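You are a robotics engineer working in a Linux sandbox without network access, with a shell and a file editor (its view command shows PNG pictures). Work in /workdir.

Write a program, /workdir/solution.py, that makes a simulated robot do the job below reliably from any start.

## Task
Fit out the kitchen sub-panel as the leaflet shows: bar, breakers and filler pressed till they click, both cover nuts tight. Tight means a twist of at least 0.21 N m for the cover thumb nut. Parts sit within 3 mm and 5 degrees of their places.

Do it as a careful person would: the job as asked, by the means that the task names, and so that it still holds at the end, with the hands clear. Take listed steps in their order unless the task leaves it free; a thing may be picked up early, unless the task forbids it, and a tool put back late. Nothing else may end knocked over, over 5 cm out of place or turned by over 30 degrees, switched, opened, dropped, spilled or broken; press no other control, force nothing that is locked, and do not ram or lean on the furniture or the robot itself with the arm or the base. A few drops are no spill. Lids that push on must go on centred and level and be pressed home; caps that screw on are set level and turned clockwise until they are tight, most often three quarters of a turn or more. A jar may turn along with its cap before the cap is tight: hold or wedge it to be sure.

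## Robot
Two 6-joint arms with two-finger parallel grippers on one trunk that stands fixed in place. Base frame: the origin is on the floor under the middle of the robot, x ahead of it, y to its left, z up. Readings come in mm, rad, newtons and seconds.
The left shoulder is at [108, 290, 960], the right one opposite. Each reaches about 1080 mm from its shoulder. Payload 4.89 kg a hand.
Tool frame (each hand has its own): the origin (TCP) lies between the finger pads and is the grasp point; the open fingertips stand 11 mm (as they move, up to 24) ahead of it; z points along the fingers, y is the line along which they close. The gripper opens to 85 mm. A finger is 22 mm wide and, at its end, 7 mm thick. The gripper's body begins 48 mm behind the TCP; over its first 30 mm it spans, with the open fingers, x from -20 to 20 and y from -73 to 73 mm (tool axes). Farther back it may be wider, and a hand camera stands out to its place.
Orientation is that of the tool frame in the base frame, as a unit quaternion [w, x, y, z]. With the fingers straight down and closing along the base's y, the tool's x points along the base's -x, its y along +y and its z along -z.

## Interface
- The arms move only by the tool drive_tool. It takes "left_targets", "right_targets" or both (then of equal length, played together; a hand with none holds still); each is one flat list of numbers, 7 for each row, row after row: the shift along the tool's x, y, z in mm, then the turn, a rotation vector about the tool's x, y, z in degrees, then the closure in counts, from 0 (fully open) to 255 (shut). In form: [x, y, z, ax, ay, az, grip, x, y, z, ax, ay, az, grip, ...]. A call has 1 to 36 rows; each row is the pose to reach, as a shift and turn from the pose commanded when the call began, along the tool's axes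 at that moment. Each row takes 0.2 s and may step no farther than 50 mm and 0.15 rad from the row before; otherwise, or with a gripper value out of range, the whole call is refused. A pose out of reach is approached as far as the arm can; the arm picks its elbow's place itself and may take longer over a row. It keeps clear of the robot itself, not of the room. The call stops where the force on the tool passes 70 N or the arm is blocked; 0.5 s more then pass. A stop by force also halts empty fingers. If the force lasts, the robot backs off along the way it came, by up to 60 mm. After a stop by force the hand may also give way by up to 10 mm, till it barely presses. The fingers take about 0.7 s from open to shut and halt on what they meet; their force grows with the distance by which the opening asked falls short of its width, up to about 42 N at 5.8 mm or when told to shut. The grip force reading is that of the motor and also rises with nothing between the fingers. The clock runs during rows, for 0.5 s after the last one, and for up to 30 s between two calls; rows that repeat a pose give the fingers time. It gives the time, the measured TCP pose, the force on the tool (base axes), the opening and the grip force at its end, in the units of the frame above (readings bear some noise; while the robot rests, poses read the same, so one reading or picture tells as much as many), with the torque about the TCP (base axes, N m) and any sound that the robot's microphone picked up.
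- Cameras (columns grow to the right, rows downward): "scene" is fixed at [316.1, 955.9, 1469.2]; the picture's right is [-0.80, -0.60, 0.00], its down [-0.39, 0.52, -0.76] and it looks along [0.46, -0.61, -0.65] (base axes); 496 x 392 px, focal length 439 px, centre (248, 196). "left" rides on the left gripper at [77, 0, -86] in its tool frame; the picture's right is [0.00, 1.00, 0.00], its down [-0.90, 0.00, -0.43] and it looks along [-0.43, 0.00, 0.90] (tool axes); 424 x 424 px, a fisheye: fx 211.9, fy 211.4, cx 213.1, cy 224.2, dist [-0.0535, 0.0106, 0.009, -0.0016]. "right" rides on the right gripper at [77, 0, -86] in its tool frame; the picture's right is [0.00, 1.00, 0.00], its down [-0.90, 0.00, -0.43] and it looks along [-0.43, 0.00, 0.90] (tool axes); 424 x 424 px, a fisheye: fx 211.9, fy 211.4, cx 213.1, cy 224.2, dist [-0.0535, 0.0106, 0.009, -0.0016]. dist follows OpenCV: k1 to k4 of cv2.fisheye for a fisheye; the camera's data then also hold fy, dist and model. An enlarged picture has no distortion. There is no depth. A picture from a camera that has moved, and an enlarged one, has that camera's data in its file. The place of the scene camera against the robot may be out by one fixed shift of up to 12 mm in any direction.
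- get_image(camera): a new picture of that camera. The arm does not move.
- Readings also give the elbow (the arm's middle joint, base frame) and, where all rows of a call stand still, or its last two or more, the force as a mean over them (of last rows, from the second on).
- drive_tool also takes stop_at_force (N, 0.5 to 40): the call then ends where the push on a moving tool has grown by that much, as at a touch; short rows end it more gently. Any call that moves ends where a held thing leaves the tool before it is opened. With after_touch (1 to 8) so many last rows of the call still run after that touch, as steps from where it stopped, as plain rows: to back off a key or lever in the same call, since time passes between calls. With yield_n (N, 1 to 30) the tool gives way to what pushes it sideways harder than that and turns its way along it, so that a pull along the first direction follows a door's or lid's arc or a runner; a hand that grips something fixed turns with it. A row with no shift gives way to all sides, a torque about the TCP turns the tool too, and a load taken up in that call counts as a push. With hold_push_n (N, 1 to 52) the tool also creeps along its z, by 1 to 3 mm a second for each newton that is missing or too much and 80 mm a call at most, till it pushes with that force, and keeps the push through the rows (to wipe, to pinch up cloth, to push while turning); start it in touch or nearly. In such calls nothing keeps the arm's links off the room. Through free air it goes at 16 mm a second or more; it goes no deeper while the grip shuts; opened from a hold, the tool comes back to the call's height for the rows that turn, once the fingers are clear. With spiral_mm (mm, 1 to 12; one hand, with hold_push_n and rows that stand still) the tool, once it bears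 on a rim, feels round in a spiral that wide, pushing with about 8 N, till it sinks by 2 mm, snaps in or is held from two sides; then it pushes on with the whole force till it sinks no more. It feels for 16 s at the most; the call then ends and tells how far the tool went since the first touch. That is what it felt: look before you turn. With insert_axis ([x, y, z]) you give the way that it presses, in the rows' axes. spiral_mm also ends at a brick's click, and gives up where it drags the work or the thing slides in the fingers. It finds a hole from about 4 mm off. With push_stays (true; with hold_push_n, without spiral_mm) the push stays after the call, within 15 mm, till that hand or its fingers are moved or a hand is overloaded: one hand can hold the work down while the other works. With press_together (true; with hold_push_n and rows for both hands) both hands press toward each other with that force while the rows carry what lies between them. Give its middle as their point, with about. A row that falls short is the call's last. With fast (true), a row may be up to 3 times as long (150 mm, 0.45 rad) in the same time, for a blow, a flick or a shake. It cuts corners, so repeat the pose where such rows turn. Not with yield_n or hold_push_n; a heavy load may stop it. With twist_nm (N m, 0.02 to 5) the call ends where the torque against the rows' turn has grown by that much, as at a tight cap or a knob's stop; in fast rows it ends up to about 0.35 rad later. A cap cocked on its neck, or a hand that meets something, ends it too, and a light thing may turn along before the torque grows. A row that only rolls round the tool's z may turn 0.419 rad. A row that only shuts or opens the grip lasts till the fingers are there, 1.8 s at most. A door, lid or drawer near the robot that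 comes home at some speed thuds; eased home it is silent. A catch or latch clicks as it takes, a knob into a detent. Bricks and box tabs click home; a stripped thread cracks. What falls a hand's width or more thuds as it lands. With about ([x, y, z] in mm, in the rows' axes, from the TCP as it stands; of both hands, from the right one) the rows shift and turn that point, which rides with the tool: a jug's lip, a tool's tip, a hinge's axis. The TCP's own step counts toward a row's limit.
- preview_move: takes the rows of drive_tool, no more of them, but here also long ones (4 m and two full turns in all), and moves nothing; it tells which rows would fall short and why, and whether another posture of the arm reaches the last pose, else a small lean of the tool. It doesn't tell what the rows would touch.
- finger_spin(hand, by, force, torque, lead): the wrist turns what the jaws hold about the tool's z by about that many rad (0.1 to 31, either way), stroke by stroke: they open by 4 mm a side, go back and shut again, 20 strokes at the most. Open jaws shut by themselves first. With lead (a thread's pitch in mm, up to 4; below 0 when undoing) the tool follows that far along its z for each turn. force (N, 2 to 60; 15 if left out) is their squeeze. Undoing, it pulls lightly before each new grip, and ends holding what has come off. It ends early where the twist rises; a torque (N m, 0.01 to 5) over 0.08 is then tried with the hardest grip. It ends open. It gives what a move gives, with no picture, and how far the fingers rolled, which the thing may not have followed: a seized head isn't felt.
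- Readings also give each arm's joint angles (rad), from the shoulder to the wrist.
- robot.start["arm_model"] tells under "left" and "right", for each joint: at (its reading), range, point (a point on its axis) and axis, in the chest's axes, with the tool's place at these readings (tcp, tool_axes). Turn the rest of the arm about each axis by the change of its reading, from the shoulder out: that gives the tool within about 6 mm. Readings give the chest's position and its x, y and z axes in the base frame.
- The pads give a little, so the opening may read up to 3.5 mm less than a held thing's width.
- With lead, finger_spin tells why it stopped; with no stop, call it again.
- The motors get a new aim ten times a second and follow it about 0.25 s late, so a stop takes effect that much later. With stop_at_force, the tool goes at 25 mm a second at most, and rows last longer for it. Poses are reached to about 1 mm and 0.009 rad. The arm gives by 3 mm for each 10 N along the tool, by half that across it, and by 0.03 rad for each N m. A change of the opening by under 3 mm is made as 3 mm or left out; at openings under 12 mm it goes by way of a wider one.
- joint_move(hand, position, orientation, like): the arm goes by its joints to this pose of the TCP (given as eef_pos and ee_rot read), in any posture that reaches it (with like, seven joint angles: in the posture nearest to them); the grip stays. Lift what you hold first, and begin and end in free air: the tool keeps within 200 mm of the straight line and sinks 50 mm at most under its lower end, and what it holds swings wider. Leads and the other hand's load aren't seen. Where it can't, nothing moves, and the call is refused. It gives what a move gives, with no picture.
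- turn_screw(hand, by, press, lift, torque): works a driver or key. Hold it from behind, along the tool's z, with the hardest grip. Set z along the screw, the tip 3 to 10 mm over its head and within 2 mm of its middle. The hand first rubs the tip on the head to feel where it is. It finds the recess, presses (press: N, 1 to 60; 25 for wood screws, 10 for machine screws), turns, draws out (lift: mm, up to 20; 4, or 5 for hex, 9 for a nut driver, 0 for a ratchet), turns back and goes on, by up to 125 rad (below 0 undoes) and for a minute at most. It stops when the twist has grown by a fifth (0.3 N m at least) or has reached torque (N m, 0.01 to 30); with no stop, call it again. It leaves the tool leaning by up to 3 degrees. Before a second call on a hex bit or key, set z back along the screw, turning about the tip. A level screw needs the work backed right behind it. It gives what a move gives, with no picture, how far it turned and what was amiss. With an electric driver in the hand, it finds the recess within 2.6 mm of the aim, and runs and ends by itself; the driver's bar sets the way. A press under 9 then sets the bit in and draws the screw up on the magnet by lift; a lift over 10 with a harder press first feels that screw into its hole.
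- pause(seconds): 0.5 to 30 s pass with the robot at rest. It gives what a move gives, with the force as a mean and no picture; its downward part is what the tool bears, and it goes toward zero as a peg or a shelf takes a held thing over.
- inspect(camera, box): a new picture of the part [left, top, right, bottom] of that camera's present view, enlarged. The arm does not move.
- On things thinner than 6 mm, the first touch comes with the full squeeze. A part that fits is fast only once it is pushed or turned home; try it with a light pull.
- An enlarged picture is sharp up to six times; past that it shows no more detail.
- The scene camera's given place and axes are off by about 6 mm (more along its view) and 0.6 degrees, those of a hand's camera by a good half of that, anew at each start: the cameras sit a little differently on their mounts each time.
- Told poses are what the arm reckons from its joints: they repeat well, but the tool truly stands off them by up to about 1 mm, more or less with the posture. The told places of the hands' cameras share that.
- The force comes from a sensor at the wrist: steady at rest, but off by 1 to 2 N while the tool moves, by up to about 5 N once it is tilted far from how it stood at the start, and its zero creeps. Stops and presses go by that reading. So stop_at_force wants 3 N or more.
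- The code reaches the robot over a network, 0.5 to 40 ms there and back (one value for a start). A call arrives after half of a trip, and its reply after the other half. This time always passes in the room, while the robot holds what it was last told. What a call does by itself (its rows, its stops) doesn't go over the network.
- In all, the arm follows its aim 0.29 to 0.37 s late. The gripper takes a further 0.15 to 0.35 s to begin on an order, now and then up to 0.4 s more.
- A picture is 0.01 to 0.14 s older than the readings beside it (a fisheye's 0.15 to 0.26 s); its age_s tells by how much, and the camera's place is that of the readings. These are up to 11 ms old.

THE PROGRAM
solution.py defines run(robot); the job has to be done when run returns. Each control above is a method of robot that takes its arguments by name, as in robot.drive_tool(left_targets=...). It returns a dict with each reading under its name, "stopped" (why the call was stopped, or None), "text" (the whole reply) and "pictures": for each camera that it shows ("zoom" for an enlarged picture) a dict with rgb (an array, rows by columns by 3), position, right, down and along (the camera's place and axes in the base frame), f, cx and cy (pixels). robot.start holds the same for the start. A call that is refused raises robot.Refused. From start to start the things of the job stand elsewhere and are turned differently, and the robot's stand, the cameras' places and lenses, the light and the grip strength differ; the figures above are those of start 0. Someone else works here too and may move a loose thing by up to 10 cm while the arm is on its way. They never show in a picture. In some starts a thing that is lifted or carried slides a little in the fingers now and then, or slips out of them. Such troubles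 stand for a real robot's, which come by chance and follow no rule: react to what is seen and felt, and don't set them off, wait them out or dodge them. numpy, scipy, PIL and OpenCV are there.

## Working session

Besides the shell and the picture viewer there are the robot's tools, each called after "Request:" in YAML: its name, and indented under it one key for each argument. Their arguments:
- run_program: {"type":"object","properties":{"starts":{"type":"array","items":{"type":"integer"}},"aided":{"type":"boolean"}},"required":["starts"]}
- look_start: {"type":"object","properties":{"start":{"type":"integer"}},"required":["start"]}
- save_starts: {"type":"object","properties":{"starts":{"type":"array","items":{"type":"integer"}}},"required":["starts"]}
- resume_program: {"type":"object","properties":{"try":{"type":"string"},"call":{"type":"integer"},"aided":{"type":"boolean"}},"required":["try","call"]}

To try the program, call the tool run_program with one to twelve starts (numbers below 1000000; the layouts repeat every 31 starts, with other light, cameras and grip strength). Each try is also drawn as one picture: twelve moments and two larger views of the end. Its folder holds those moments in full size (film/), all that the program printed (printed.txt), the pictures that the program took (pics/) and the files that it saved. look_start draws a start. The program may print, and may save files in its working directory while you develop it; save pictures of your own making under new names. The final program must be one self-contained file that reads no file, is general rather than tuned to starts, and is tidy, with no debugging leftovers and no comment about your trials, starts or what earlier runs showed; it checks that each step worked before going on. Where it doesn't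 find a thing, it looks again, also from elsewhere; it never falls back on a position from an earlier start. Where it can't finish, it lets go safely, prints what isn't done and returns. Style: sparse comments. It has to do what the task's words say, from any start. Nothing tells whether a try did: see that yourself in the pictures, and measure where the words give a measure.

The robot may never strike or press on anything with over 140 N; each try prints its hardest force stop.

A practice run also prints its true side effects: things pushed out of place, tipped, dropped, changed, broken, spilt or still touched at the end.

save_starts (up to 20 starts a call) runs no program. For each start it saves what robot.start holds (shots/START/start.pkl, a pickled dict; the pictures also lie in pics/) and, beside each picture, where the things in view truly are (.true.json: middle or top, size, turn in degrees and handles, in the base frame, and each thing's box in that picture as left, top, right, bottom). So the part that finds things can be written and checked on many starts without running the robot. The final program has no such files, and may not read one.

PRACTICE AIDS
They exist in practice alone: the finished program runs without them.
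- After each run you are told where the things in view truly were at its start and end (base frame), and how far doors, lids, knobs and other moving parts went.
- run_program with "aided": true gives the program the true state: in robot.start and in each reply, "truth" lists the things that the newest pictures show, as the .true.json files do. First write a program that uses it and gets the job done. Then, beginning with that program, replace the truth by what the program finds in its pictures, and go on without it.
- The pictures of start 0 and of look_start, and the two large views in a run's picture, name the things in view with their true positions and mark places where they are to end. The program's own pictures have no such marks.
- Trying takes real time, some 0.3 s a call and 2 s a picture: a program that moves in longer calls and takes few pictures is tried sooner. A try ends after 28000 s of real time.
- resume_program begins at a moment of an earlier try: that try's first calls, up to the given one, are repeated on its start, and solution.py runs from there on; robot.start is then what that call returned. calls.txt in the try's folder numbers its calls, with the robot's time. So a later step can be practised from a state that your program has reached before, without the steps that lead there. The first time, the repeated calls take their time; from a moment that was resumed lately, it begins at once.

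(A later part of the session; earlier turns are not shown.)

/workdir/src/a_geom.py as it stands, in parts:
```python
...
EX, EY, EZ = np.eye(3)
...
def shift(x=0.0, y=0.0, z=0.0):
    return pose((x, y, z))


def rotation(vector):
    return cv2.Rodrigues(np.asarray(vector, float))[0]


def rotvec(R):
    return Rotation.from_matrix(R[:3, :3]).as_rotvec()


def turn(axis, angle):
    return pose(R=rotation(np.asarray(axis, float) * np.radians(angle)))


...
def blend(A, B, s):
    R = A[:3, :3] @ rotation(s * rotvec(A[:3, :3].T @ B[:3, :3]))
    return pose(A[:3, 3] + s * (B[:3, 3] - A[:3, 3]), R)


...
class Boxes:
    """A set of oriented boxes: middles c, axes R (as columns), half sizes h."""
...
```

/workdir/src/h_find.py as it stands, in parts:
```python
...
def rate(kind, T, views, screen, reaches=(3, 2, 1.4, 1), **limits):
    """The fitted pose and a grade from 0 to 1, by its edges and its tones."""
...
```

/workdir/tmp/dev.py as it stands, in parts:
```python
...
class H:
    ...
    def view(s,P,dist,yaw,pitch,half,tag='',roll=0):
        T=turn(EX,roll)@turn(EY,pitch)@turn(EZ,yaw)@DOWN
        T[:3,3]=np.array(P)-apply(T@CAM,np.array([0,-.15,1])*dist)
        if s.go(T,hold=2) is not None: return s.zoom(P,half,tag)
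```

```bash
cd /workdir; cat src/j_bench.py src/k_handle.py src/l_job.py solution.py tmp/hooks.py
```

```text
from i_plan import *  #DEV
# ---------------------------------------------------------------- keeping track of the bench

PARTS = ["bar", *(name for name, _ in LEAFLET), "cover", "filler", "nut", "nut"]
PARK = shift(480, -480, 1100) @ DOWN
FLAT = (20, 20, 0.01, 0.01, 0.01, 10)


class Bench:
    """Where things are, as the left hand's camera has seen them."""

    def __init__(self, robot):
        self.link = Link(robot)
        self.left, self.right = Hand(self.link, "left"), Hand(self.link, "right")
        self.board = self.box = self.held = self.last = None
        self.loose, self.fitted = [], []

    @property
    def missing(self):
        there = [thing.kind.name for thing in [*self.loose, *self.fitted, self.held] if thing]
        return list((collections.Counter(PARTS) - collections.Counter(there)).elements())

    def standing(self, *without):
        things = [thing for thing in [self.box, *self.loose, *self.fitted] if thing not in without]
        return FIXTURES[2:].at(self.board) + Boxes.join(thing.solid for thing in things)

    def known(self, *without):
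        return FIXTURES[:2].at(self.board) + self.standing(*without)

    def around(self, hand):
        """What a hand has to keep clear of."""
        other = (self.right if hand is self.left else self.left).body() or Boxes()
        if self.box is None:
            return [Boxes.spans([(550, 1300, -900, 900, 0, 900)]), other]
        return [self.known(), CLUTTER.at(self.board), other]

    def go(self, hand, T):
        hand.travel(T, *self.around(hand))

    # -- looking

    def look(self, point, span, distance, count, without=()):
        """Pictures of a point from directions as far apart as can be, with as little as can be in the way."""
        hand, options = self.left, []
        obstacles, screen = Boxes.join(self.around(hand)), self.standing(*without)
        near = point + np.array([(0, 0, 12), (15, 0, 12), (-15, 0, 12), (0, 15, 12), (0, -15, 12)])
        for tilt, azimuth in [(0, 0), *itertools.product((14, 26, 38, 50), range(0, 360, 30))]:
            back = direction(azimuth, tilt)
            T = hand.viewpoint(point, back, distance, obstacles, 0)
            if T is not None:
                options.append((back, T, 0.8 * max(0, tilt - 26) + 25 * screen.hide(point + back * distance, near).mean()))

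        def worth(choice):
            apart = min((angle_between(a[0], b[0]) for a, b in itertools.combinations(choice, 2)), default=0)
            return min(apart, 55) - sum(option[2] for option in choice)

        views = []
        choice = max(itertools.combinations(options, min(count, len(options))), key=worth)
        for _, T, _ in sorted(choice, key=lambda option: gap(option[1], hand.T)[0]):
            self.go(hand, T)
            views.append(hand.snap(point, span))
        return views

    def find_box(self):
        """Finds the box, and corrects the camera's mount and colours on it."""
        hand, rough = self.left, None
        for x, y in itertools.product((740, 620), (330, 130, 530, -50)):
            self.go(hand, shift(x, y, 1100) @ turn(EY, -20) @ DOWN)
            wide = hand.snap(np.array([x + 110, y, 770.0]), 600)
            rough = spot_box(wide)
            if rough is not None:
                break
        else:
            raise Trouble("the box was not found")
        self.board, self.box, apparent = rough, Thing(KINDS["box"], rough), {}
        for y, azimuth, tilt, distance, yaw in ((0, 180, 25, 400, 0), (70, 110, 30, 260, -80), (-70, 150, 25, 250, -90),
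                                                (-70, -140, 30, 260, 70), (70, -120, 20, 240, 90), (0, 180, 10, 250, 0)):
            point = apply(rough, (30, y, 35))
            T = hand.viewpoint(point, direction(azimuth, tilt), distance, Boxes.join(self.around(hand)), yaw)
            if T is not None:
                self.go(hand, T)
                view = hand.snap(point, 380 if distance > 300 else 220)
                apparent[view] = spot_box(view, rough)
        views = [view for view, T in apparent.items() if T is not None]
        if len(views) < 4:
            raise Trouble("the box was not seen from enough sides")
        T, share = refine(self.box.kind, rough, views, reaches=(1.5, 2, 2, 1.5, 1, 1, 0.8), slack=LEVEL, apparent=apparent)
        note('box', T[:3, 3], heading(T), share, len(views))  #DEV
        if share < 0.5:
            raise Trouble("the box does not look as it should")
        self.board = self.box.T = T
        hand.grey[:] = measure_grey(wide, T)

    def find_cover(self):
        for x, y in ((-46, 293), (-46, 450), (-150, 0), (-46, -293)):
            views = self.look(apply(self.board, (x, y, 15)), 460, 420, 2)
            for rough in filter(lambda T: T is not None, (spot_cover(view, self.board[2, 3] + 15) for view in views)):
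                T, grade = rate(KINDS["cover"], rough, views, self.box.solid, (6, 5, 4, 3, 2, 1.5, 1, 1))
                note('cover', apply(inv(self.board), T[:3, 3]), heading(T), grade)  #DEV
                if grade > 0.5:
                    return self.loose.append(Thing(KINDS["cover"], T))

    def gather(self, views, points, tumbled):
        """Adds the missing parts that the views show among the points."""
        self.recheck(views, [])
        wanted = [name for name in self.missing if name != "cover"]
        for thing in recognise(wanted, views, points, self.known(), tumbled):
            self.loose.append(thing)
            self.tidy(thing, views)
            note('found', thing.kind.name, apply(inv(self.board), thing.middle), thing.tilt)  #DEV

    def survey(self, spots, area, heights, tumbled=(False,)):
        views = [view for x, y in spots for view in self.look(apply(self.board, (x, y, 20)), 270, 320, 3)]
        points = np.array(list(itertools.product(np.arange(*area[:2], 6), np.arange(*area[2:], 6), heights)))
        for option in tumbled:
            self.gather(views, apply(self.board, points), option)

    def search(self, name, last=None):
        """Looks for a missing part: round its last place, where the parts are laid out, then all over the table."""
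        if name == "cover":
            return self.find_cover()
        low, high = (4, 12, 20, 28, 52), (-3, 6, 15, 27, 39, 52, 66, 84)
        beside = [(-165, 110), (-165, -40), (-165, -190), (-165, -330), (-20, -290), (110, -290)]
        rounds = [(beside, (-270, 230, -430, 200), low, (False,)),
                  ([(x, y) for x in (-190, -50, 90) for y in range(-400, 461, 170)], (-290, 260, -520, 560), high, (False, True))]
        if last is not None:
            x, y, _ = apply(inv(self.board), last)
            area = (x - 170, x + 170, y - 170, y + 170)
            rounds[:0] = [([(x, y)], area, high, (False, True)),
                          ([(max(x + dx, -200), y + dy) for dx in (-70, 70) for dy in (-80, 80)], area, high, (False, True))]
        count = self.missing.count(name)
        for plan in rounds:
            self.survey(*plan)
            if self.missing.count(name) < count:
                return

    def tidy(self, thing, views):
        """Sets a thing that stands on the board exactly level, and a nut's x axis level in any case."""
        T, kind = thing.T, thing.kind
        if thing.tilt < (7 if kind.name == "nut" else 2.5) and abs(T[2, 3] - self.board[2, 3]) < 2:
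            level = shift(*(thing.middle - kind.middle * EZ)[:2], self.board[2, 3]) @ turn(EZ, heading(T))
            thing.T = refine(kind, level, views, self.standing(thing).grown(-1), (1.4, 1, 1), FLAT)[0]
        elif kind.name == "nut":
            thing.T = frame(T[:3, 3], T[:3, 2], cross(EZ + 0.01 * EX, T[:3, 2]))

    def recheck(self, views, things):
        """Fits the things anew, and drops those, and any others in plain view, that are not where they were."""
        for thing in list(self.loose):
            kind, screen = thing.kind, self.known(thing).grown(-1)
            shown = [v for v in views if len(v.visible(kind.edges, kind.solid, thing.T, screen)) > 0.25 * len(kind.edges.p)]
            if thing not in things and len(shown) < 2:
                continue
            T, grade = rate(kind, thing.T, views, screen)
            if grade < 0.72 or gap(T, thing.T)[0] > 1.5 or (kind.name == "bar" and thing in things):
                T, grade = best_twin(kind, T, views, screen)
            if grade < GOOD and kind.name != "cover":
                part = kind.marks[0][0]
                again = hunt(kind, part, apply(thing.T, part.c[0]), views, self.known(thing))
                T, grade = max((T, grade), again, key=lambda fit: fit[1])
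            note('  recheck', kind.name, grade, *gap(T if T is not None else thing.T, thing.T), '*' * (thing in things))  #DEV
            if grade < (0.55 if thing in things or gap(T, thing.T)[0] > 3 else 0.4):
                self.loose.remove(thing)
            elif thing in things or gap(T, thing.T)[0] > 2:
                thing.T = T
                self.tidy(thing, views)

    def review(self, thing):
        """Takes a close look at a loose thing. False if it has gone."""
        span = max(150, 2.4 * thing.kind.radius)
        self.recheck(self.look(thing.middle, span, max(230, 0.8 * span), 2 + (span > 155), [thing]), [thing])
        return thing in self.loose


from j_bench import *  #DEV
# ---------------------------------------------------------------- handling parts

IN_PADS = (6, 0.2, 6, 0.2, 8, 0.2)


class Handler(Bench):
    """Takes things up, turns them and sets them down. held is the thing in the hand, grasp the left hand's hold of it."""

    def hold(self, hand, thing, T):
        """Notes that a hand carries a thing, which is at T."""
        self.held, self.carrier, self.in_hand = thing, hand, inv(hand.T) @ T
        for each in (self.left, self.right):
            each.load = thing.kind.solid.at(self.in_hand) if each is hand else Boxes()

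    @property
    def carried(self):
        return self.carrier.T @ self.in_hand

    def shut(self, hand, grasp):
        hand.grip(0)
        note('shut', hand.width, grasp.width)  #DEV
        if not -4 - 9 * grasp.rough < hand.width - grasp.width < 2 + 4 * grasp.rough:
            raise Trouble("the fingers did not close on the part")

    def check_hold(self):
        if self.carrier.width < 5:
            raise Trouble(f"the {self.held.kind.name} slipped out")

    def release(self, opening):
        thing, hand = self.held, self.carrier
        thing.T = self.carried
        hand.grip(opening)
        hand.load, self.held = Boxes(), None
        return thing

    def take(self, access):
        hand, thing, grasp = self.left, access.thing, access.grasp
        hover = pose(access.away) @ access.T
        self.go(hand, hover)
        view = hand.snap(apply(thing.T, thing.kind.middle), max(120, 2.4 * thing.kind.radius))
        T, grade = rate(thing.kind, thing.T, [view], self.known(thing).grown(-1), slack=(3, 3, 0.3, 0.3, 0.3, 3))
        note('  hover', grade, *gap(T, thing.T))  #DEV
        if grade < 0.4 or norm(apply(T, thing.kind.middle) - thing.middle) > 2:
            raise Trouble(f"the {thing.kind.name} has moved")
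        hand.grip(access.opening)
        try:
            if hand.feel(access.T, 6):
                raise Trouble(f"the fingers met something on the way to the {thing.kind.name}")
            self.shut(hand, grasp)
        except Trouble:
            hand.grip(access.opening)
            hand.glide(hover, 15)
            raise
        self.loose.remove(thing)
        self.hold(hand, thing, self.centred(hand, thing.T, grasp))
        self.grasp, self.reference = grasp, None
        if not grasp.rough:
            self.reference = self.in_hand, self.sight()[0]
        hand.glide(hover, 12)
        self.check_hold()

    @staticmethod
    def centred(hand, T, grasp):
        """Where a thing at T comes to be once the pads have closed on it."""
        off = inv(T @ grasp.G) @ hand.T
        return hand.T @ inv(grasp.G @ shift(off[0, 3], 0, off[2, 3]) @ pose(R=rotation(rotvec(off) * EY)))

    def sight(self, view=None):
        """Where the left hand's load is seen in the tool frame, and the grade of that."""
        hand, kind = self.left, self.held.kind
        view = view or hand.snap(apply(self.carried, kind.middle), np.clip(2.2 * kind.radius, 70, 170))
        T, grade = rate(kind, view.tool @ self.in_hand, [view], Boxes(), slack=IN_PADS, axes=view.tool[:3, :3])
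        D = inv(view.tool) @ T @ inv(self.in_hand)  #DEV
        note('  sight', kind.name, grade, (inv(view.tool) @ T - self.in_hand)[:3, 3], np.degrees(rotvec(D)))  #DEV
        return inv(view.tool) @ T, grade

    def leave(self, access):
        hand = self.left
        hover = pose(access.away) @ access.T
        self.go(hand, hover)
        self.check_hold()
        hand.feel(shift(z=1) @ access.T, 4) or hand.feel(shift(z=-4) @ access.T, 3)
        self.check_hold()
        thing = self.release(access.opening)
        thing.T = access.thing.T
        self.loose.append(thing)
        hand.glide(hover, 12)

    def planners(self, things, *without):
        for margin, thing in itertools.product((3, 0.5), things):
            yield thing, Planner(self.left, thing.kind, self.board, self.standing(thing, *without), margin)

    def plan(self, things, *without):
        """The next move toward fitting one of the things: where to take it, and where to leave it, if anywhere."""
        for depth in range(3):
            for thing, planner in self.planners(things, *without):
                move = planner.transfer(thing, depth) if depth else (planner.direct(thing), None)
                if move and move[0]:
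                    return move
        return None

    def clearing(self, thing):
        """A move that takes a neighbour out of a thing's way."""
        others = [other for other in self.loose if other is not thing and other.kind.name != "cover"]
        others.sort(key=lambda other: other.solid.clearance(thing.solid, 80))
        for other in others[:4]:
            keep_free = Boxes.spans([(-70, 70, -70, 70, -30, 0)]).at(pose(thing.middle))
            planner = Planner(self.left, other.kind, self.board, self.standing(other), 0.5)
            planner.spots = Planner(self.left, other.kind, self.board, self.standing(other) + keep_free, 0.5).spots
            move = planner.transfer(other, 0)
            if move:
                return move
        return None

    def fetch(self, name):
        """Gets a part into the left hand, held as it is to be fitted."""
        for _ in range(8):
            self.left.grip(85)
            things = [thing for thing in self.loose if thing.kind.name == name]
            if not things:
                self.search(name, self.last)
                if not any(thing.kind.name == name for thing in self.loose):
                    raise Trouble(f"the {name} was not found")
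                continue
            move = self.plan(things) or self.clearing(things[0])
            thing = move[0].thing if move else things[0]
            self.last = thing.middle
            if not self.review(thing):
                self.search(thing.kind.name, self.last)
                continue
            move = (thing in things and self.plan([thing])) or self.clearing(things[0])
            if not move:
                raise Trouble(f"there is no way to take the {name}")
            take, leave = move
            note('MOVE', thing.kind.name, apply(inv(self.board), thing.middle), 'w', take.grasp.width, take.opening, 'slope', slope(take.T), 'rough' * take.grasp.rough, '' if leave is None else apply(inv(self.board), leave.thing.middle))  #DEV
            self.take(take)
            if leave:
                self.leave(leave)
                continue
            if take.grasp not in thing.kind.holds:
                self.hand_over()
            return
        raise Trouble(f"the {name} could not be set upright")

    # -- turning the bar over between the hands

    def meetings(self):
        """Poses for the bar between the hands: y along it to the right hand, z upward."""
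        shoulder = self.right.arm.base
        for height, pitch, (x, y), swing in itertools.product((140, 180, 240), (30, 15, 45), ((-120, -220), (-130, -130)), (0, -20, 20)):
            point = apply(self.board, (x, y, height))
            back = shoulder - point
            yield pose(point) @ turn(EZ, np.degrees(np.arctan2(-back[0], back[1])) + swing) @ turn(EX, pitch)

    def plan_hand_over(self):
        """The bar's pose and the grasps for passing it to the right hand, and for taking it back screws up."""
        left, right, kind = self.left, self.right, self.held.kind
        bar, obstacles = kind.solid, self.known() + CLUTTER.at(self.board)
        up = -self.in_hand[2, :3]
        roll = np.degrees(np.arctan2(up[0], up[2]))
        for S, end, flip in itertools.product(self.meetings(), (0, 180), (0, 180)):
            second = S @ turn(EZ, end) @ shift(z=-10)
            first = S @ turn(EZ, end) @ turn(EY, -roll) @ shift(z=-10)
            across = Grasp(shift(z=10) @ turn(EZ, end) @ frame((0, 43 + fingertip(12), 0), -EY, EZ) @ turn(EZ, flip), 12)
            for hold in kind.holds[:2]:
                pairs = [(left.body(first @ inv(self.in_hand), left.palm + jaws(40), 20),
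                          right.body(first @ across.G @ shift(z=-back), right.palm + jaws(34), 20)) for back in (0, 50)]
                pairs += [(left.body(second @ hold.G @ shift(z=-back), left.palm + jaws(28), 20),
                           right.body(second @ across.G @ shift(z=-away), right.palm + jaws(34), 20))
                          for back, away in ((0, 0), (60, 0), (0, 50))]
                if all(a and b and a.clearance(b) > 5 and (a + b + bar.at(first)).clearance(obstacles) > 12 for a, b in pairs):
                    return first, across, second, hold
        raise Trouble("the hands cannot meet")

    def find_roll(self):
        """Corrects how the bar lies in the left hand."""
        hand, kind = self.left, self.held.kind
        view = hand.snap(apply(self.carried, kind.middle), 150)
        rolls = range(-45, 61, 15) if self.grasp.rough else [0]
        slack = (4, 2, 3, 10, 8, 0.5) if self.grasp.rough else IN_PADS
        T, grade = max((rate(kind, self.carried @ shift(z=10) @ turn(EY, roll) @ shift(z=-10), [view], Boxes(),
                             slack=slack, axes=hand.T[:3, :3]) for roll in rolls), key=lambda fit: fit[1])
        note('  roll', grade, (inv(self.carried) @ T)[:3, 3], np.degrees(rotvec(inv(self.carried) @ T)))  #DEV
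        if grade > 0.4:
            self.hold(hand, self.held, T)

    def hand_over(self):
        left, right, thing = self.left, self.right, self.held
        self.find_roll()
        first, across, second, hold = self.plan_hand_over()
        note('hand over', apply(inv(self.board), first[:3, 3]))  #DEV
        self.go(left, first @ inv(self.in_hand))
        self.check_hold()
        self.find_roll()
        self.pass_to(right, across, 34, 50)
        left.glide(left.aimed @ shift(z=-60), 15)
        left.grip(85)
        right.glide(second @ across.G, 35)
        self.check_hold()
        views = self.look(apply(self.carried, thing.kind.middle), 170, 200, 3)
        T, grade = best_twin(thing.kind, self.carried, views, right.body(outfit=right.palm + jaws(12)))
        note('  in right', grade, (inv(self.carried) @ T)[:3, 3], np.degrees(rotvec(inv(self.carried) @ T)))  #DEV
        if grade < 0.5:
            raise Trouble("the bar was not seen in the right hand")
        self.hold(right, thing, T)
        self.pass_to(left, hold, 28, 60)
        self.grasp, self.reference = hold, None
        right.glide(right.aimed @ shift(z=-50), 15)
        self.reference = self.in_hand, self.sight()[0]
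        self.go(right, PARK)
        self.check_hold()

    def pass_to(self, hand, grasp, opening, back):
        T = self.carried
        self.go(hand, T @ grasp.G @ shift(z=-back))
        hand.grip(opening)
        self.check_hold()
        if hand.feel(T @ grasp.G, 5):
            raise Trouble("the hands touched")
        self.shut(hand, Grasp(grasp.G, grasp.width, rough=True))
        thing = self.release(40 if hand is self.right else 34)
        self.hold(hand, thing, self.centred(hand, T, grasp))


from k_handle import *  #DEV
import sys; sys.path.insert(0,'/workdir/src')
from l_job import *
import hooks, pickle
def run(robot):
    b=Handler(robot); L=b.left
    b.go(b.right,PARK); b.find_box(); b.find_cover(); b.search('bar')
    print('missing',b.missing,b.link.reply['time'])
    for name,seat,entry in [('bar',shift(58,0,15),12)]+[(n,shift(-32.7,slot_y(s),12),46) for n,s in LEAFLET[:4]]:
        b.fetch(name)
        S=b.box.T@seat
        b.go(L,shift(z=78)@S@inv(b.in_hand)); b.sight()
        v=L.snap(apply(b.box.T,(30,seat[1,3],25)),220)
        T,s=refine(KINDS['box'],b.box.T,[v],(b.held.kind.solid.at(b.carried)+Boxes.join(t.solid for t in b.fitted)).grown(1),slack=FLAT); note('box again',(T-b.box.T)[:3,3],heading(T)-heading(b.box.T),s)
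        b.box.T=T; S=T@seat
        L.glide(shift(z=entry+4)@S@inv(b.in_hand),15)
        t=L.feel(shift(z=-2)@S@inv(b.in_hand),5,20); note('touch',t,(inv(b.box.T)@b.carried)[:3,3])
        for f in (12,25,40):
            t=L.feel(shift(z=-30)@S@inv(b.in_hand),f,45); note('press',f,t,(inv(b.box.T)@b.carried)[:3,3])
        th=b.release(b.grasp.width+12); b.fitted.append(th); L.glide(shift(z=70)@L.aimed); L.grip(85)
        vs=b.look(th.middle,170,220,2,[th])
        T,g=rate(th.kind,th.T,vs,b.standing(th).grown(-1)); note('seated',g,(inv(b.box.T)@T)[:3,3],np.degrees(rotvec(inv(b.box.T)@T)))
import numpy as np, pickle, cv2, os
LOG=[]; VIEWS=[]; STATE={'tag':'', 'file':None,'echo':False}
def note(*a):
    s=' '.join(np.array2string(x,precision=2,suppress_small=True) if isinstance(x,np.ndarray) else ('%.2f'%x if isinstance(x,float) else str(x)) for x in a)
    if STATE['echo']: print(s)
    else:
        with open('trace.txt','a') as f: f.write(s+'\n')
N=[0]
def trace(control,args,r):
    N[0]+=1
    h='right' if 'right_targets' in args or args.get('hand')=='right' else 'left'
    rows=len(args.get(h+'_targets',[]))//7
    opts={k:v for k,v in args.items() if not k.endswith('targets')}
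    extra=[l for l in r['text'].split('\n') if not l.startswith(('left_','right_','chest','time','left joints','right joints','stops so far','hardest'))]
    note('   #%d %s %s%d t%.0f'%(N[0],control[:5],h[0],rows,r['time']),opts or '',r[h+'_eef_pos'],'F',r[h+'_force'],'w',r[h+'_grip_width'],r[h+'_gripper_force'],'STOP '+str(r['stopped']).replace('the force on the tool changed by as much as was asked; the commanded pose now lies on the row\'s line, as far along as the tool','force') if r['stopped'] else '',[e for e in extra if not e.startswith('stopped in row')] or '')
def keep(reply,hand):
    N[0]+=1
    z=dict(reply['pictures']['zoom']); z['png']=cv2.imencode('.png',np.asarray(z.pop('rgb'),np.uint8))[1]
    z.update(T=hand.T,camera=hand.camera,w=hand.width,truth=reply.get('truth'),tag=STATE['tag'],n=N[0],mount=hand.mount.copy())
    with open('views.pkl','ab') as f: pickle.dump(z,f)
def load(path):
    out=[]
    with open(path,'rb') as f:
        while True:
            try: z=pickle.load(f)
            except EOFError: return out
            z['rgb']=cv2.imdecode(z.pop('png'),1); out.append(z)
```

```bash
cd /workdir; python3 - <<'E'
import re
p='src/a_geom.py'; s=open(p).read()
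s=s.replace("""    R = A[:3, :3] @ rotation(s * rotvec(A[:3, :3].T @ B[:3, :3]))
    return""","""    R = rotation(rotvec(A)) @ rotation(s * rotvec(A[:3, :3].T @ B[:3, :3]))
    return""")
open(p,'w').write(s)
p='src/k_handle.py'; s=open(p).read()
s=s.replace("""rate(kind, self.carried @ shift(z=10) @ turn(EY, roll) @ shift(z=-10), [view], Boxes(),
                             slack=slack, axes=hand.T[:3, :3])""","""rate(kind, view.tool @ self.in_hand @ shift(z=10) @ turn(EY, roll) @ shift(z=-10), [view], Boxes(),
                             slack=slack, axes=hand.T[:3, :3])""")
open(p,'w').write(s)
E
```

```text
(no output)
```

Request:
run_program:
  starts: [0]

```text
start 0: the program ran to its end; ended at 556 s after 231 calls; force stops 0; side effects: none; picture: runs/019_start0/film.png
truly, at the start (base frame, mm): sub-panel box middle [857.0, 359.0, 791.0], turned -90.0 degrees; sub-panel cover middle [812.0, 653.0, 780.0], turned 0.0 degrees; forty amp breaker middle [804.0, 5.0, 788.0], turned -90.0 degrees; ground fault breaker middle [713.0, 171.0, 766.0], turned 26.0 degrees; twenty amp breaker middle [661.0, 272.0, 788.0], turned 0.0 degrees; fifteen amp breaker middle [805.0, 80.0, 788.0], turned -90.0 degrees; ground fault breaker middle [805.0, 160.0, 788.0], turned -90.0 degrees; twenty amp breaker middle [629.0, 178.0, 766.0], turned 180.0 degrees; twenty amp breaker middle [699.0, -17.0, 788.0], turned -90.0 degrees; fifteen amp breaker middle [713.0, 44.0, 766.0], turned 46.0 degrees; neutral bar middle [684.0, 448.0, 760.0], turned -5.0 degrees; cover thumb nut middle [1009.0, 110.0, 762.0], turned 177.0 degrees; filler plate middle [693.0, 521.0, 769.0], turned -90.0 degrees; cover thumb nut middle [909.0, 4.0, 762.0], turned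 -90.0 degrees; folded orange t-shirt middle [804.0, -231.0, 774.0], turned -89.0 degrees; folded orange t-shirt middle [813.0, -229.0, 754.0], turned -91.0 degrees
truly, at the end (base frame, mm): sub-panel box middle [857.0, 359.0, 791.0], turned -90.0 degrees; sub-panel cover middle [812.0, 653.0, 780.0], turned 0.0 degrees; forty amp breaker middle [825.0, 461.0, 801.0], turned -91.0 degrees; ground fault breaker middle [713.0, 171.0, 766.0], turned 27.0 degrees; twenty amp breaker middle [661.0, 272.0, 788.0], turned 0.0 degrees; fifteen amp breaker middle [824.0, 372.0, 801.0], turned -90.0 degrees; ground fault breaker middle [825.0, 423.0, 801.0], turned -90.0 degrees; twenty amp breaker middle [628.0, 178.0, 766.0], turned 180.0 degrees; twenty amp breaker middle [825.0, 398.0, 801.0], turned -90.0 degrees; fifteen amp breaker middle [713.0, 44.0, 766.0], turned 46.0 degrees; neutral bar middle [915.0, 359.0, 786.0], turned 90.0 degrees; cover thumb nut middle [1009.0, 110.0, 762.0], turned 177.0 degrees; filler plate middle [693.0, 521.0, 769.0], turned -90.0 degrees; cover thumb nut middle [909.0, 4.0, 762.0], turned -90.0 degrees; panel layout board middle [900.0, 359.0, 755.0], turned -90.0 degrees; sub-panel leaflet middle [1063.0, 358.0, 887.0], turned -90.0 degrees
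missing [] 127.2
```

```bash
cd /workdir; sed -n '/^MOVE/,$p' runs/019_start0/trace.txt | grep -v "drive l[0-9]* t[0-9]*  \[" | cut -c1-220
```

```text
MOVE bar [-173.59   87.44    6.51] w 20.00 34 slope 0.65  
  hover 0.97 0.31 0.06
   #67 drive l22 t181 {'stop_at_force': 6} [684.9, 448.7, 779.5] F [-1.4, 0.1, -0.4] w 34.10 0.10  
shut 20.00 20.00
  sight bar 0.99 [ 0.12  0.06 -0.12] [0.01 0.54 0.02]
  roll 0.99 [-0.01  0.23  0.09] [-0.01  0.02  0.5 ]
hand over [-113.58 -227.66  140.  ]
  roll 0.98 [ 0.04 -0.35 -0.29] [ 0.07  0.08 -0.48]
   #74 drive r23 t195  [659.3, 75.8, 949.2] F [-1.3, -2.4, -1.6] w 85.20 0.00  
   #75 drive r1 t197  [659.3, 75.7, 949.2] F [-1.2, -2.4, -1.3] w 34.10 0.00  
   #76 drive r16 t201 {'stop_at_force': 5} [691.7, 103.5, 924.7] F [-1.5, -2.6, -1.1] w 34.10 0.00  
   #77 drive r1 t202  [691.8, 103.5, 924.9] F [-0.6, -1.7, -0.6] w 12.00 41.80  
shut 12.00 12
   #81 drive r16 t211  [691.7, 103.1, 926.4] F [-1.3, -2.0, -2.2] w 12.00 41.80  
  in right 0.89 [-0.4  -0.07  0.9 ] [0.07 0.47 0.12]
   #90 drive l18 t235 {'stop_at_force': 5} [745.6, 149.3, 915.1] F [-1.4, 1.4, -0.2] w 27.60 0.10  
shut 12.00 12
   #92 drive r1 t237  [691.6, 103.4, 926.1] F [-1.2, -2.3, -1.6] w 34.10 0.00  
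   #93 drive r7 t239  [658.3, 76.0, 951.2] F [-0.9, -1.8, -2.1] w 34.10 0.10  
  sight bar 0.98 [-0.14  0.09  1.08] [0.02 0.49 0.05]
   #95 drive r23 t244  [480.7, -480.2, 1099.0] F [0.2, -0.4, 0.3] w 34.10 0.00  
  sight bar 0.94 [-0.16  0.07  1.1 ] [0.01 0.31 0.04]
box again [-0.34 -0.02 -0.  ] 0.05 0.85
   #101 drive l20 t258 {'stop_at_force': 5} [915.0, 360.3, 815.6] F [-1.2, 0.6, 0.7] w 12.00 41.70 STOP stopped in row 8 (left hand): force got 
touch True [58.07  0.77 27.35]
   #102 drive l36 t260 {'stop_at_force': 12} [914.9, 359.8, 812.6] F [-0.3, -0.5, 3.6] w 12.00 41.60 STOP stopped in row 13 (left hand): force got 
press 12 True [57.87 -0.42 24.35]
   #103 drive l36 t264 {'stop_at_force': 25} [915.0, 359.6, 811.5] F [-3.9, -0.4, 2.0] w 12.00 42.50 STOP stopped in row 16 (left hand): force got ['heard: snap']
press 25 True [57.97 -0.62 23.25]
   #104 drive l36 t270 {'stop_at_force': 40} [915.1, 359.6, 811.3] F [-5.0, -1.6, 6.2] w 12.00 41.80 STOP stopped in row 24 (left hand): force got 
press 40 True [57.97 -0.52 23.05]
seated 0.76 [58.26 -0.17 22.97] [-0.06 -0.82 -0.01]
  recheck 40 0.46 0.30 0.45 *
  recheck 20 0.90 1.04 0.28 
  recheck 15 0.84 0.36 0.26 
  recheck 15 0.83 1.58 0.61 
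  recheck nut 0.88 1.50 2.87 
  hunt 40 [817.  20. 800.] 0.86 1.32
found 40 [ -29.92 -333.25   34.5 ] 0.00
  recheck 20 0.90 1.04 0.28 
  recheck 15 0.84 0.36 0.26 
  recheck 15 0.86 1.56 0.57 
  recheck nut 0.88 1.50 2.87 
  recheck 40 0.87 1.43 0.17 
  recheck 15 0.86 1.24 0.45 
  recheck 40 0.88 1.10 0.14 *
MOVE 40 [ -30.26 -333.23   34.5 ] w 44 58 slope 0.00  
  hover 0.95 0.25 0.26
   #131 drive l22 t329 {'stop_at_force': 6} [825.5, 26.6, 821.2] F [-0.4, 1.0, 0.6] w 58.40 0.00  
shut 43.90 44
  sight 40 0.67 [-0.14  0.12  0.25] [-0.01  0.23  0.04]
  sight 40 0.95 [-0.3   0.08  0.53] [-0.03  0.2   0.02]
box again [0.18 0.3  0.  ] -0.08 0.94
   #139 drive l28 t344 {'stop_at_force': 5} [825.3, 461.5, 834.9] F [-0.1, 0.1, -1.4] w 43.90 41.90 STOP stopped in row 26 (left hand): force got 
touch True [-32.66 101.66  13.52]
   #140 drive l34 t347 {'stop_at_force': 12} [825.5, 461.4, 834.8] F [-1.1, 0.4, 1.6] w 43.90 41.30 STOP stopped in row 8 (left hand): force got 
press 12 True [-32.46 101.37  13.42]
   #141 drive l34 t350 {'stop_at_force': 25} [825.1, 461.4, 833.7] F [-2.8, -0.8, -0.5] w 43.90 41.50 STOP stopped in row 16 (left hand): force got ['heard: snap']
press 25 True [-32.77 101.27  12.32]
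   #142 drive l33 t355 {'stop_at_force': 40} [825.2, 461.4, 833.7] F [-5.3, -2.4, 3.1] w 43.90 41.50 STOP stopped in row 23 (left hand): force got 
press 40 True [-32.67 101.08  12.32]
seated 0.85 [-32.75 101.35  13.72] [-0.02 -0.16 -0.44]
  recheck 15 0.93 1.10 0.23 
  recheck GF 0.76 1.32 0.46 *
MOVE GF [ -50.14 -199.57   34.5 ] w 44 58 slope 0.00  
  hover 0.93 0.59 0.07
   #158 drive l22 t388 {'stop_at_force': 6} [806.2, 160.0, 821.1] F [0.1, -0.2, 1.7] w 58.40 0.00  
shut 43.90 44
  sight GF 0.95 [0.17 0.1  0.71] [-0.02  0.39 -0.03]
  sight GF 0.95 [0.17 0.12 0.69] [-0.02  0.36 -0.03]
box again [ 0.06 -0.12  0.  ] -0.01 0.93
   #166 drive l28 t403 {'stop_at_force': 5} [825.2, 423.0, 834.6] F [-0.6, 0.7, 1.0] w 43.90 41.50 STOP stopped in row 27 (left hand): force got 
touch True [-32.49  63.55  13.51]
   #167 drive l34 t405 {'stop_at_force': 12} [825.4, 423.2, 834.6] F [-0.9, 1.1, 1.9] w 43.90 41.10 STOP stopped in row 9 (left hand): force got 
press 12 True [-32.39  63.66  13.51]
   #168 drive l34 t409 {'stop_at_force': 25} [824.8, 423.7, 833.3] F [-1.9, 1.0, 4.2] w 43.90 40.80 STOP stopped in row 16 (left hand): force got ['heard: snap']
press 25 True [-32.8   64.15  12.21]
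   #169 drive l33 t414 {'stop_at_force': 40} [824.9, 423.6, 833.3] F [-4.8, -0.7, 4.3] w 43.90 41.70 STOP stopped in row 24 (left hand): force got 
press 40 True [-32.7   64.24  12.21]
seated 0.80 [-32.86  63.25  13.4 ] [-0.11  0.16 -0.27]
  recheck 20 0.83 1.39 0.57 *
  recheck 15 0.91 0.84 0.96 
MOVE 20 [-155.75 -377.53   34.5 ] w 44 58 slope 0.00  
  hover 0.88 0.49 0.16
   #185 drive l24 t447 {'stop_at_force': 6} [698.9, -17.2, 822.0] F [-0.5, 0.3, 0.5] w 58.00 0.10  
shut 43.90 44
  sight 20 0.88 [-0.34  0.1   0.28] [-0.03  0.32 -0.  ]
  sight 20 0.95 [-0.34  0.11  0.24] [-0.04  0.29 -0.01]
box again [-0.02  0.04 -0.  ] -0.06 0.91
   #193 drive l28 t463 {'stop_at_force': 5} [825.0, 397.7, 834.9] F [-0.3, 0.4, 0.5] w 43.90 41.70 STOP stopped in row 27 (left hand): force got 
touch True [-32.74  38.04  13.11]
   #194 drive l34 t465 {'stop_at_force': 12} [825.3, 397.5, 834.9] F [-0.7, -0.2, 1.0] w 43.90 41.40 STOP stopped in row 10 (left hand): force got 
press 12 True [-32.44  37.84  13.11]
   #195 drive l34 t469 {'stop_at_force': 25} [824.6, 397.8, 833.6] F [-2.7, -1.0, 1.9] w 43.90 41.50 STOP stopped in row 15 (left hand): force got ['heard: snap']
press 25 True [-32.95  38.14  11.81]
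   #196 drive l32 t474 {'stop_at_force': 40} [824.6, 397.7, 833.6] F [-2.5, -0.8, 3.1] w 43.90 41.40 STOP stopped in row 23 (left hand): force got 
press 40 True [-32.95  38.23  11.81]
seated 0.81 [-32.47  37.83  13.46] [-0.03 -0.26 -0.14]
  recheck 15 0.85 1.00 0.85 *
MOVE 15 [ -50.63 -280.19   34.5 ] w 44 58 slope 0.00  
  hover 0.93 0.58 0.12
   #213 drive l24 t516 {'stop_at_force': 6} [805.0, 79.5, 820.9] F [0.3, 0.9, 0.9] w 58.00 0.00  
shut 43.90 44
  sight 15 0.97 [-0.5   0.01  0.57] [ 0.    0.31 -0.01]
  sight 15 0.97 [-0.51  0.03  0.64] [ 0.02  0.34 -0.03]
box again [ 0.2  -0.08  0.  ] -0.04 0.90
   #221 drive l28 t531 {'stop_at_force': 5} [824.3, 372.4, 834.5] F [0.6, 0.4, 0.7] w 43.90 41.50 STOP stopped in row 27 (left hand): force got 
touch True [-33.17  12.71  13.5 ]
   #222 drive l34 t534 {'stop_at_force': 12} [824.5, 372.2, 834.5] F [0.4, 0.8, 1.8] w 43.90 41.70 STOP stopped in row 9 (left hand): force got 
press 12 True [-33.07  12.61  13.5 ]
   #223 drive l34 t537 {'stop_at_force': 25} [824.6, 372.2, 833.1] F [-1.9, -0.6, 0.8] w 43.90 41.40 STOP stopped in row 16 (left hand): force got ['heard: snap']
press 25 True [-33.26  12.51  12.1 ]
   #224 drive l33 t542 {'stop_at_force': 40} [824.6, 372.2, 833.1] F [-4.0, -1.5, 4.0] w 43.90 41.60 STOP stopped in row 22 (left hand): force got 
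press 40 True [-33.25  12.51  12.1 ]
seated 0.74 [-33.23  12.88  13.4 ] [0.41 0.49 0.04]
```

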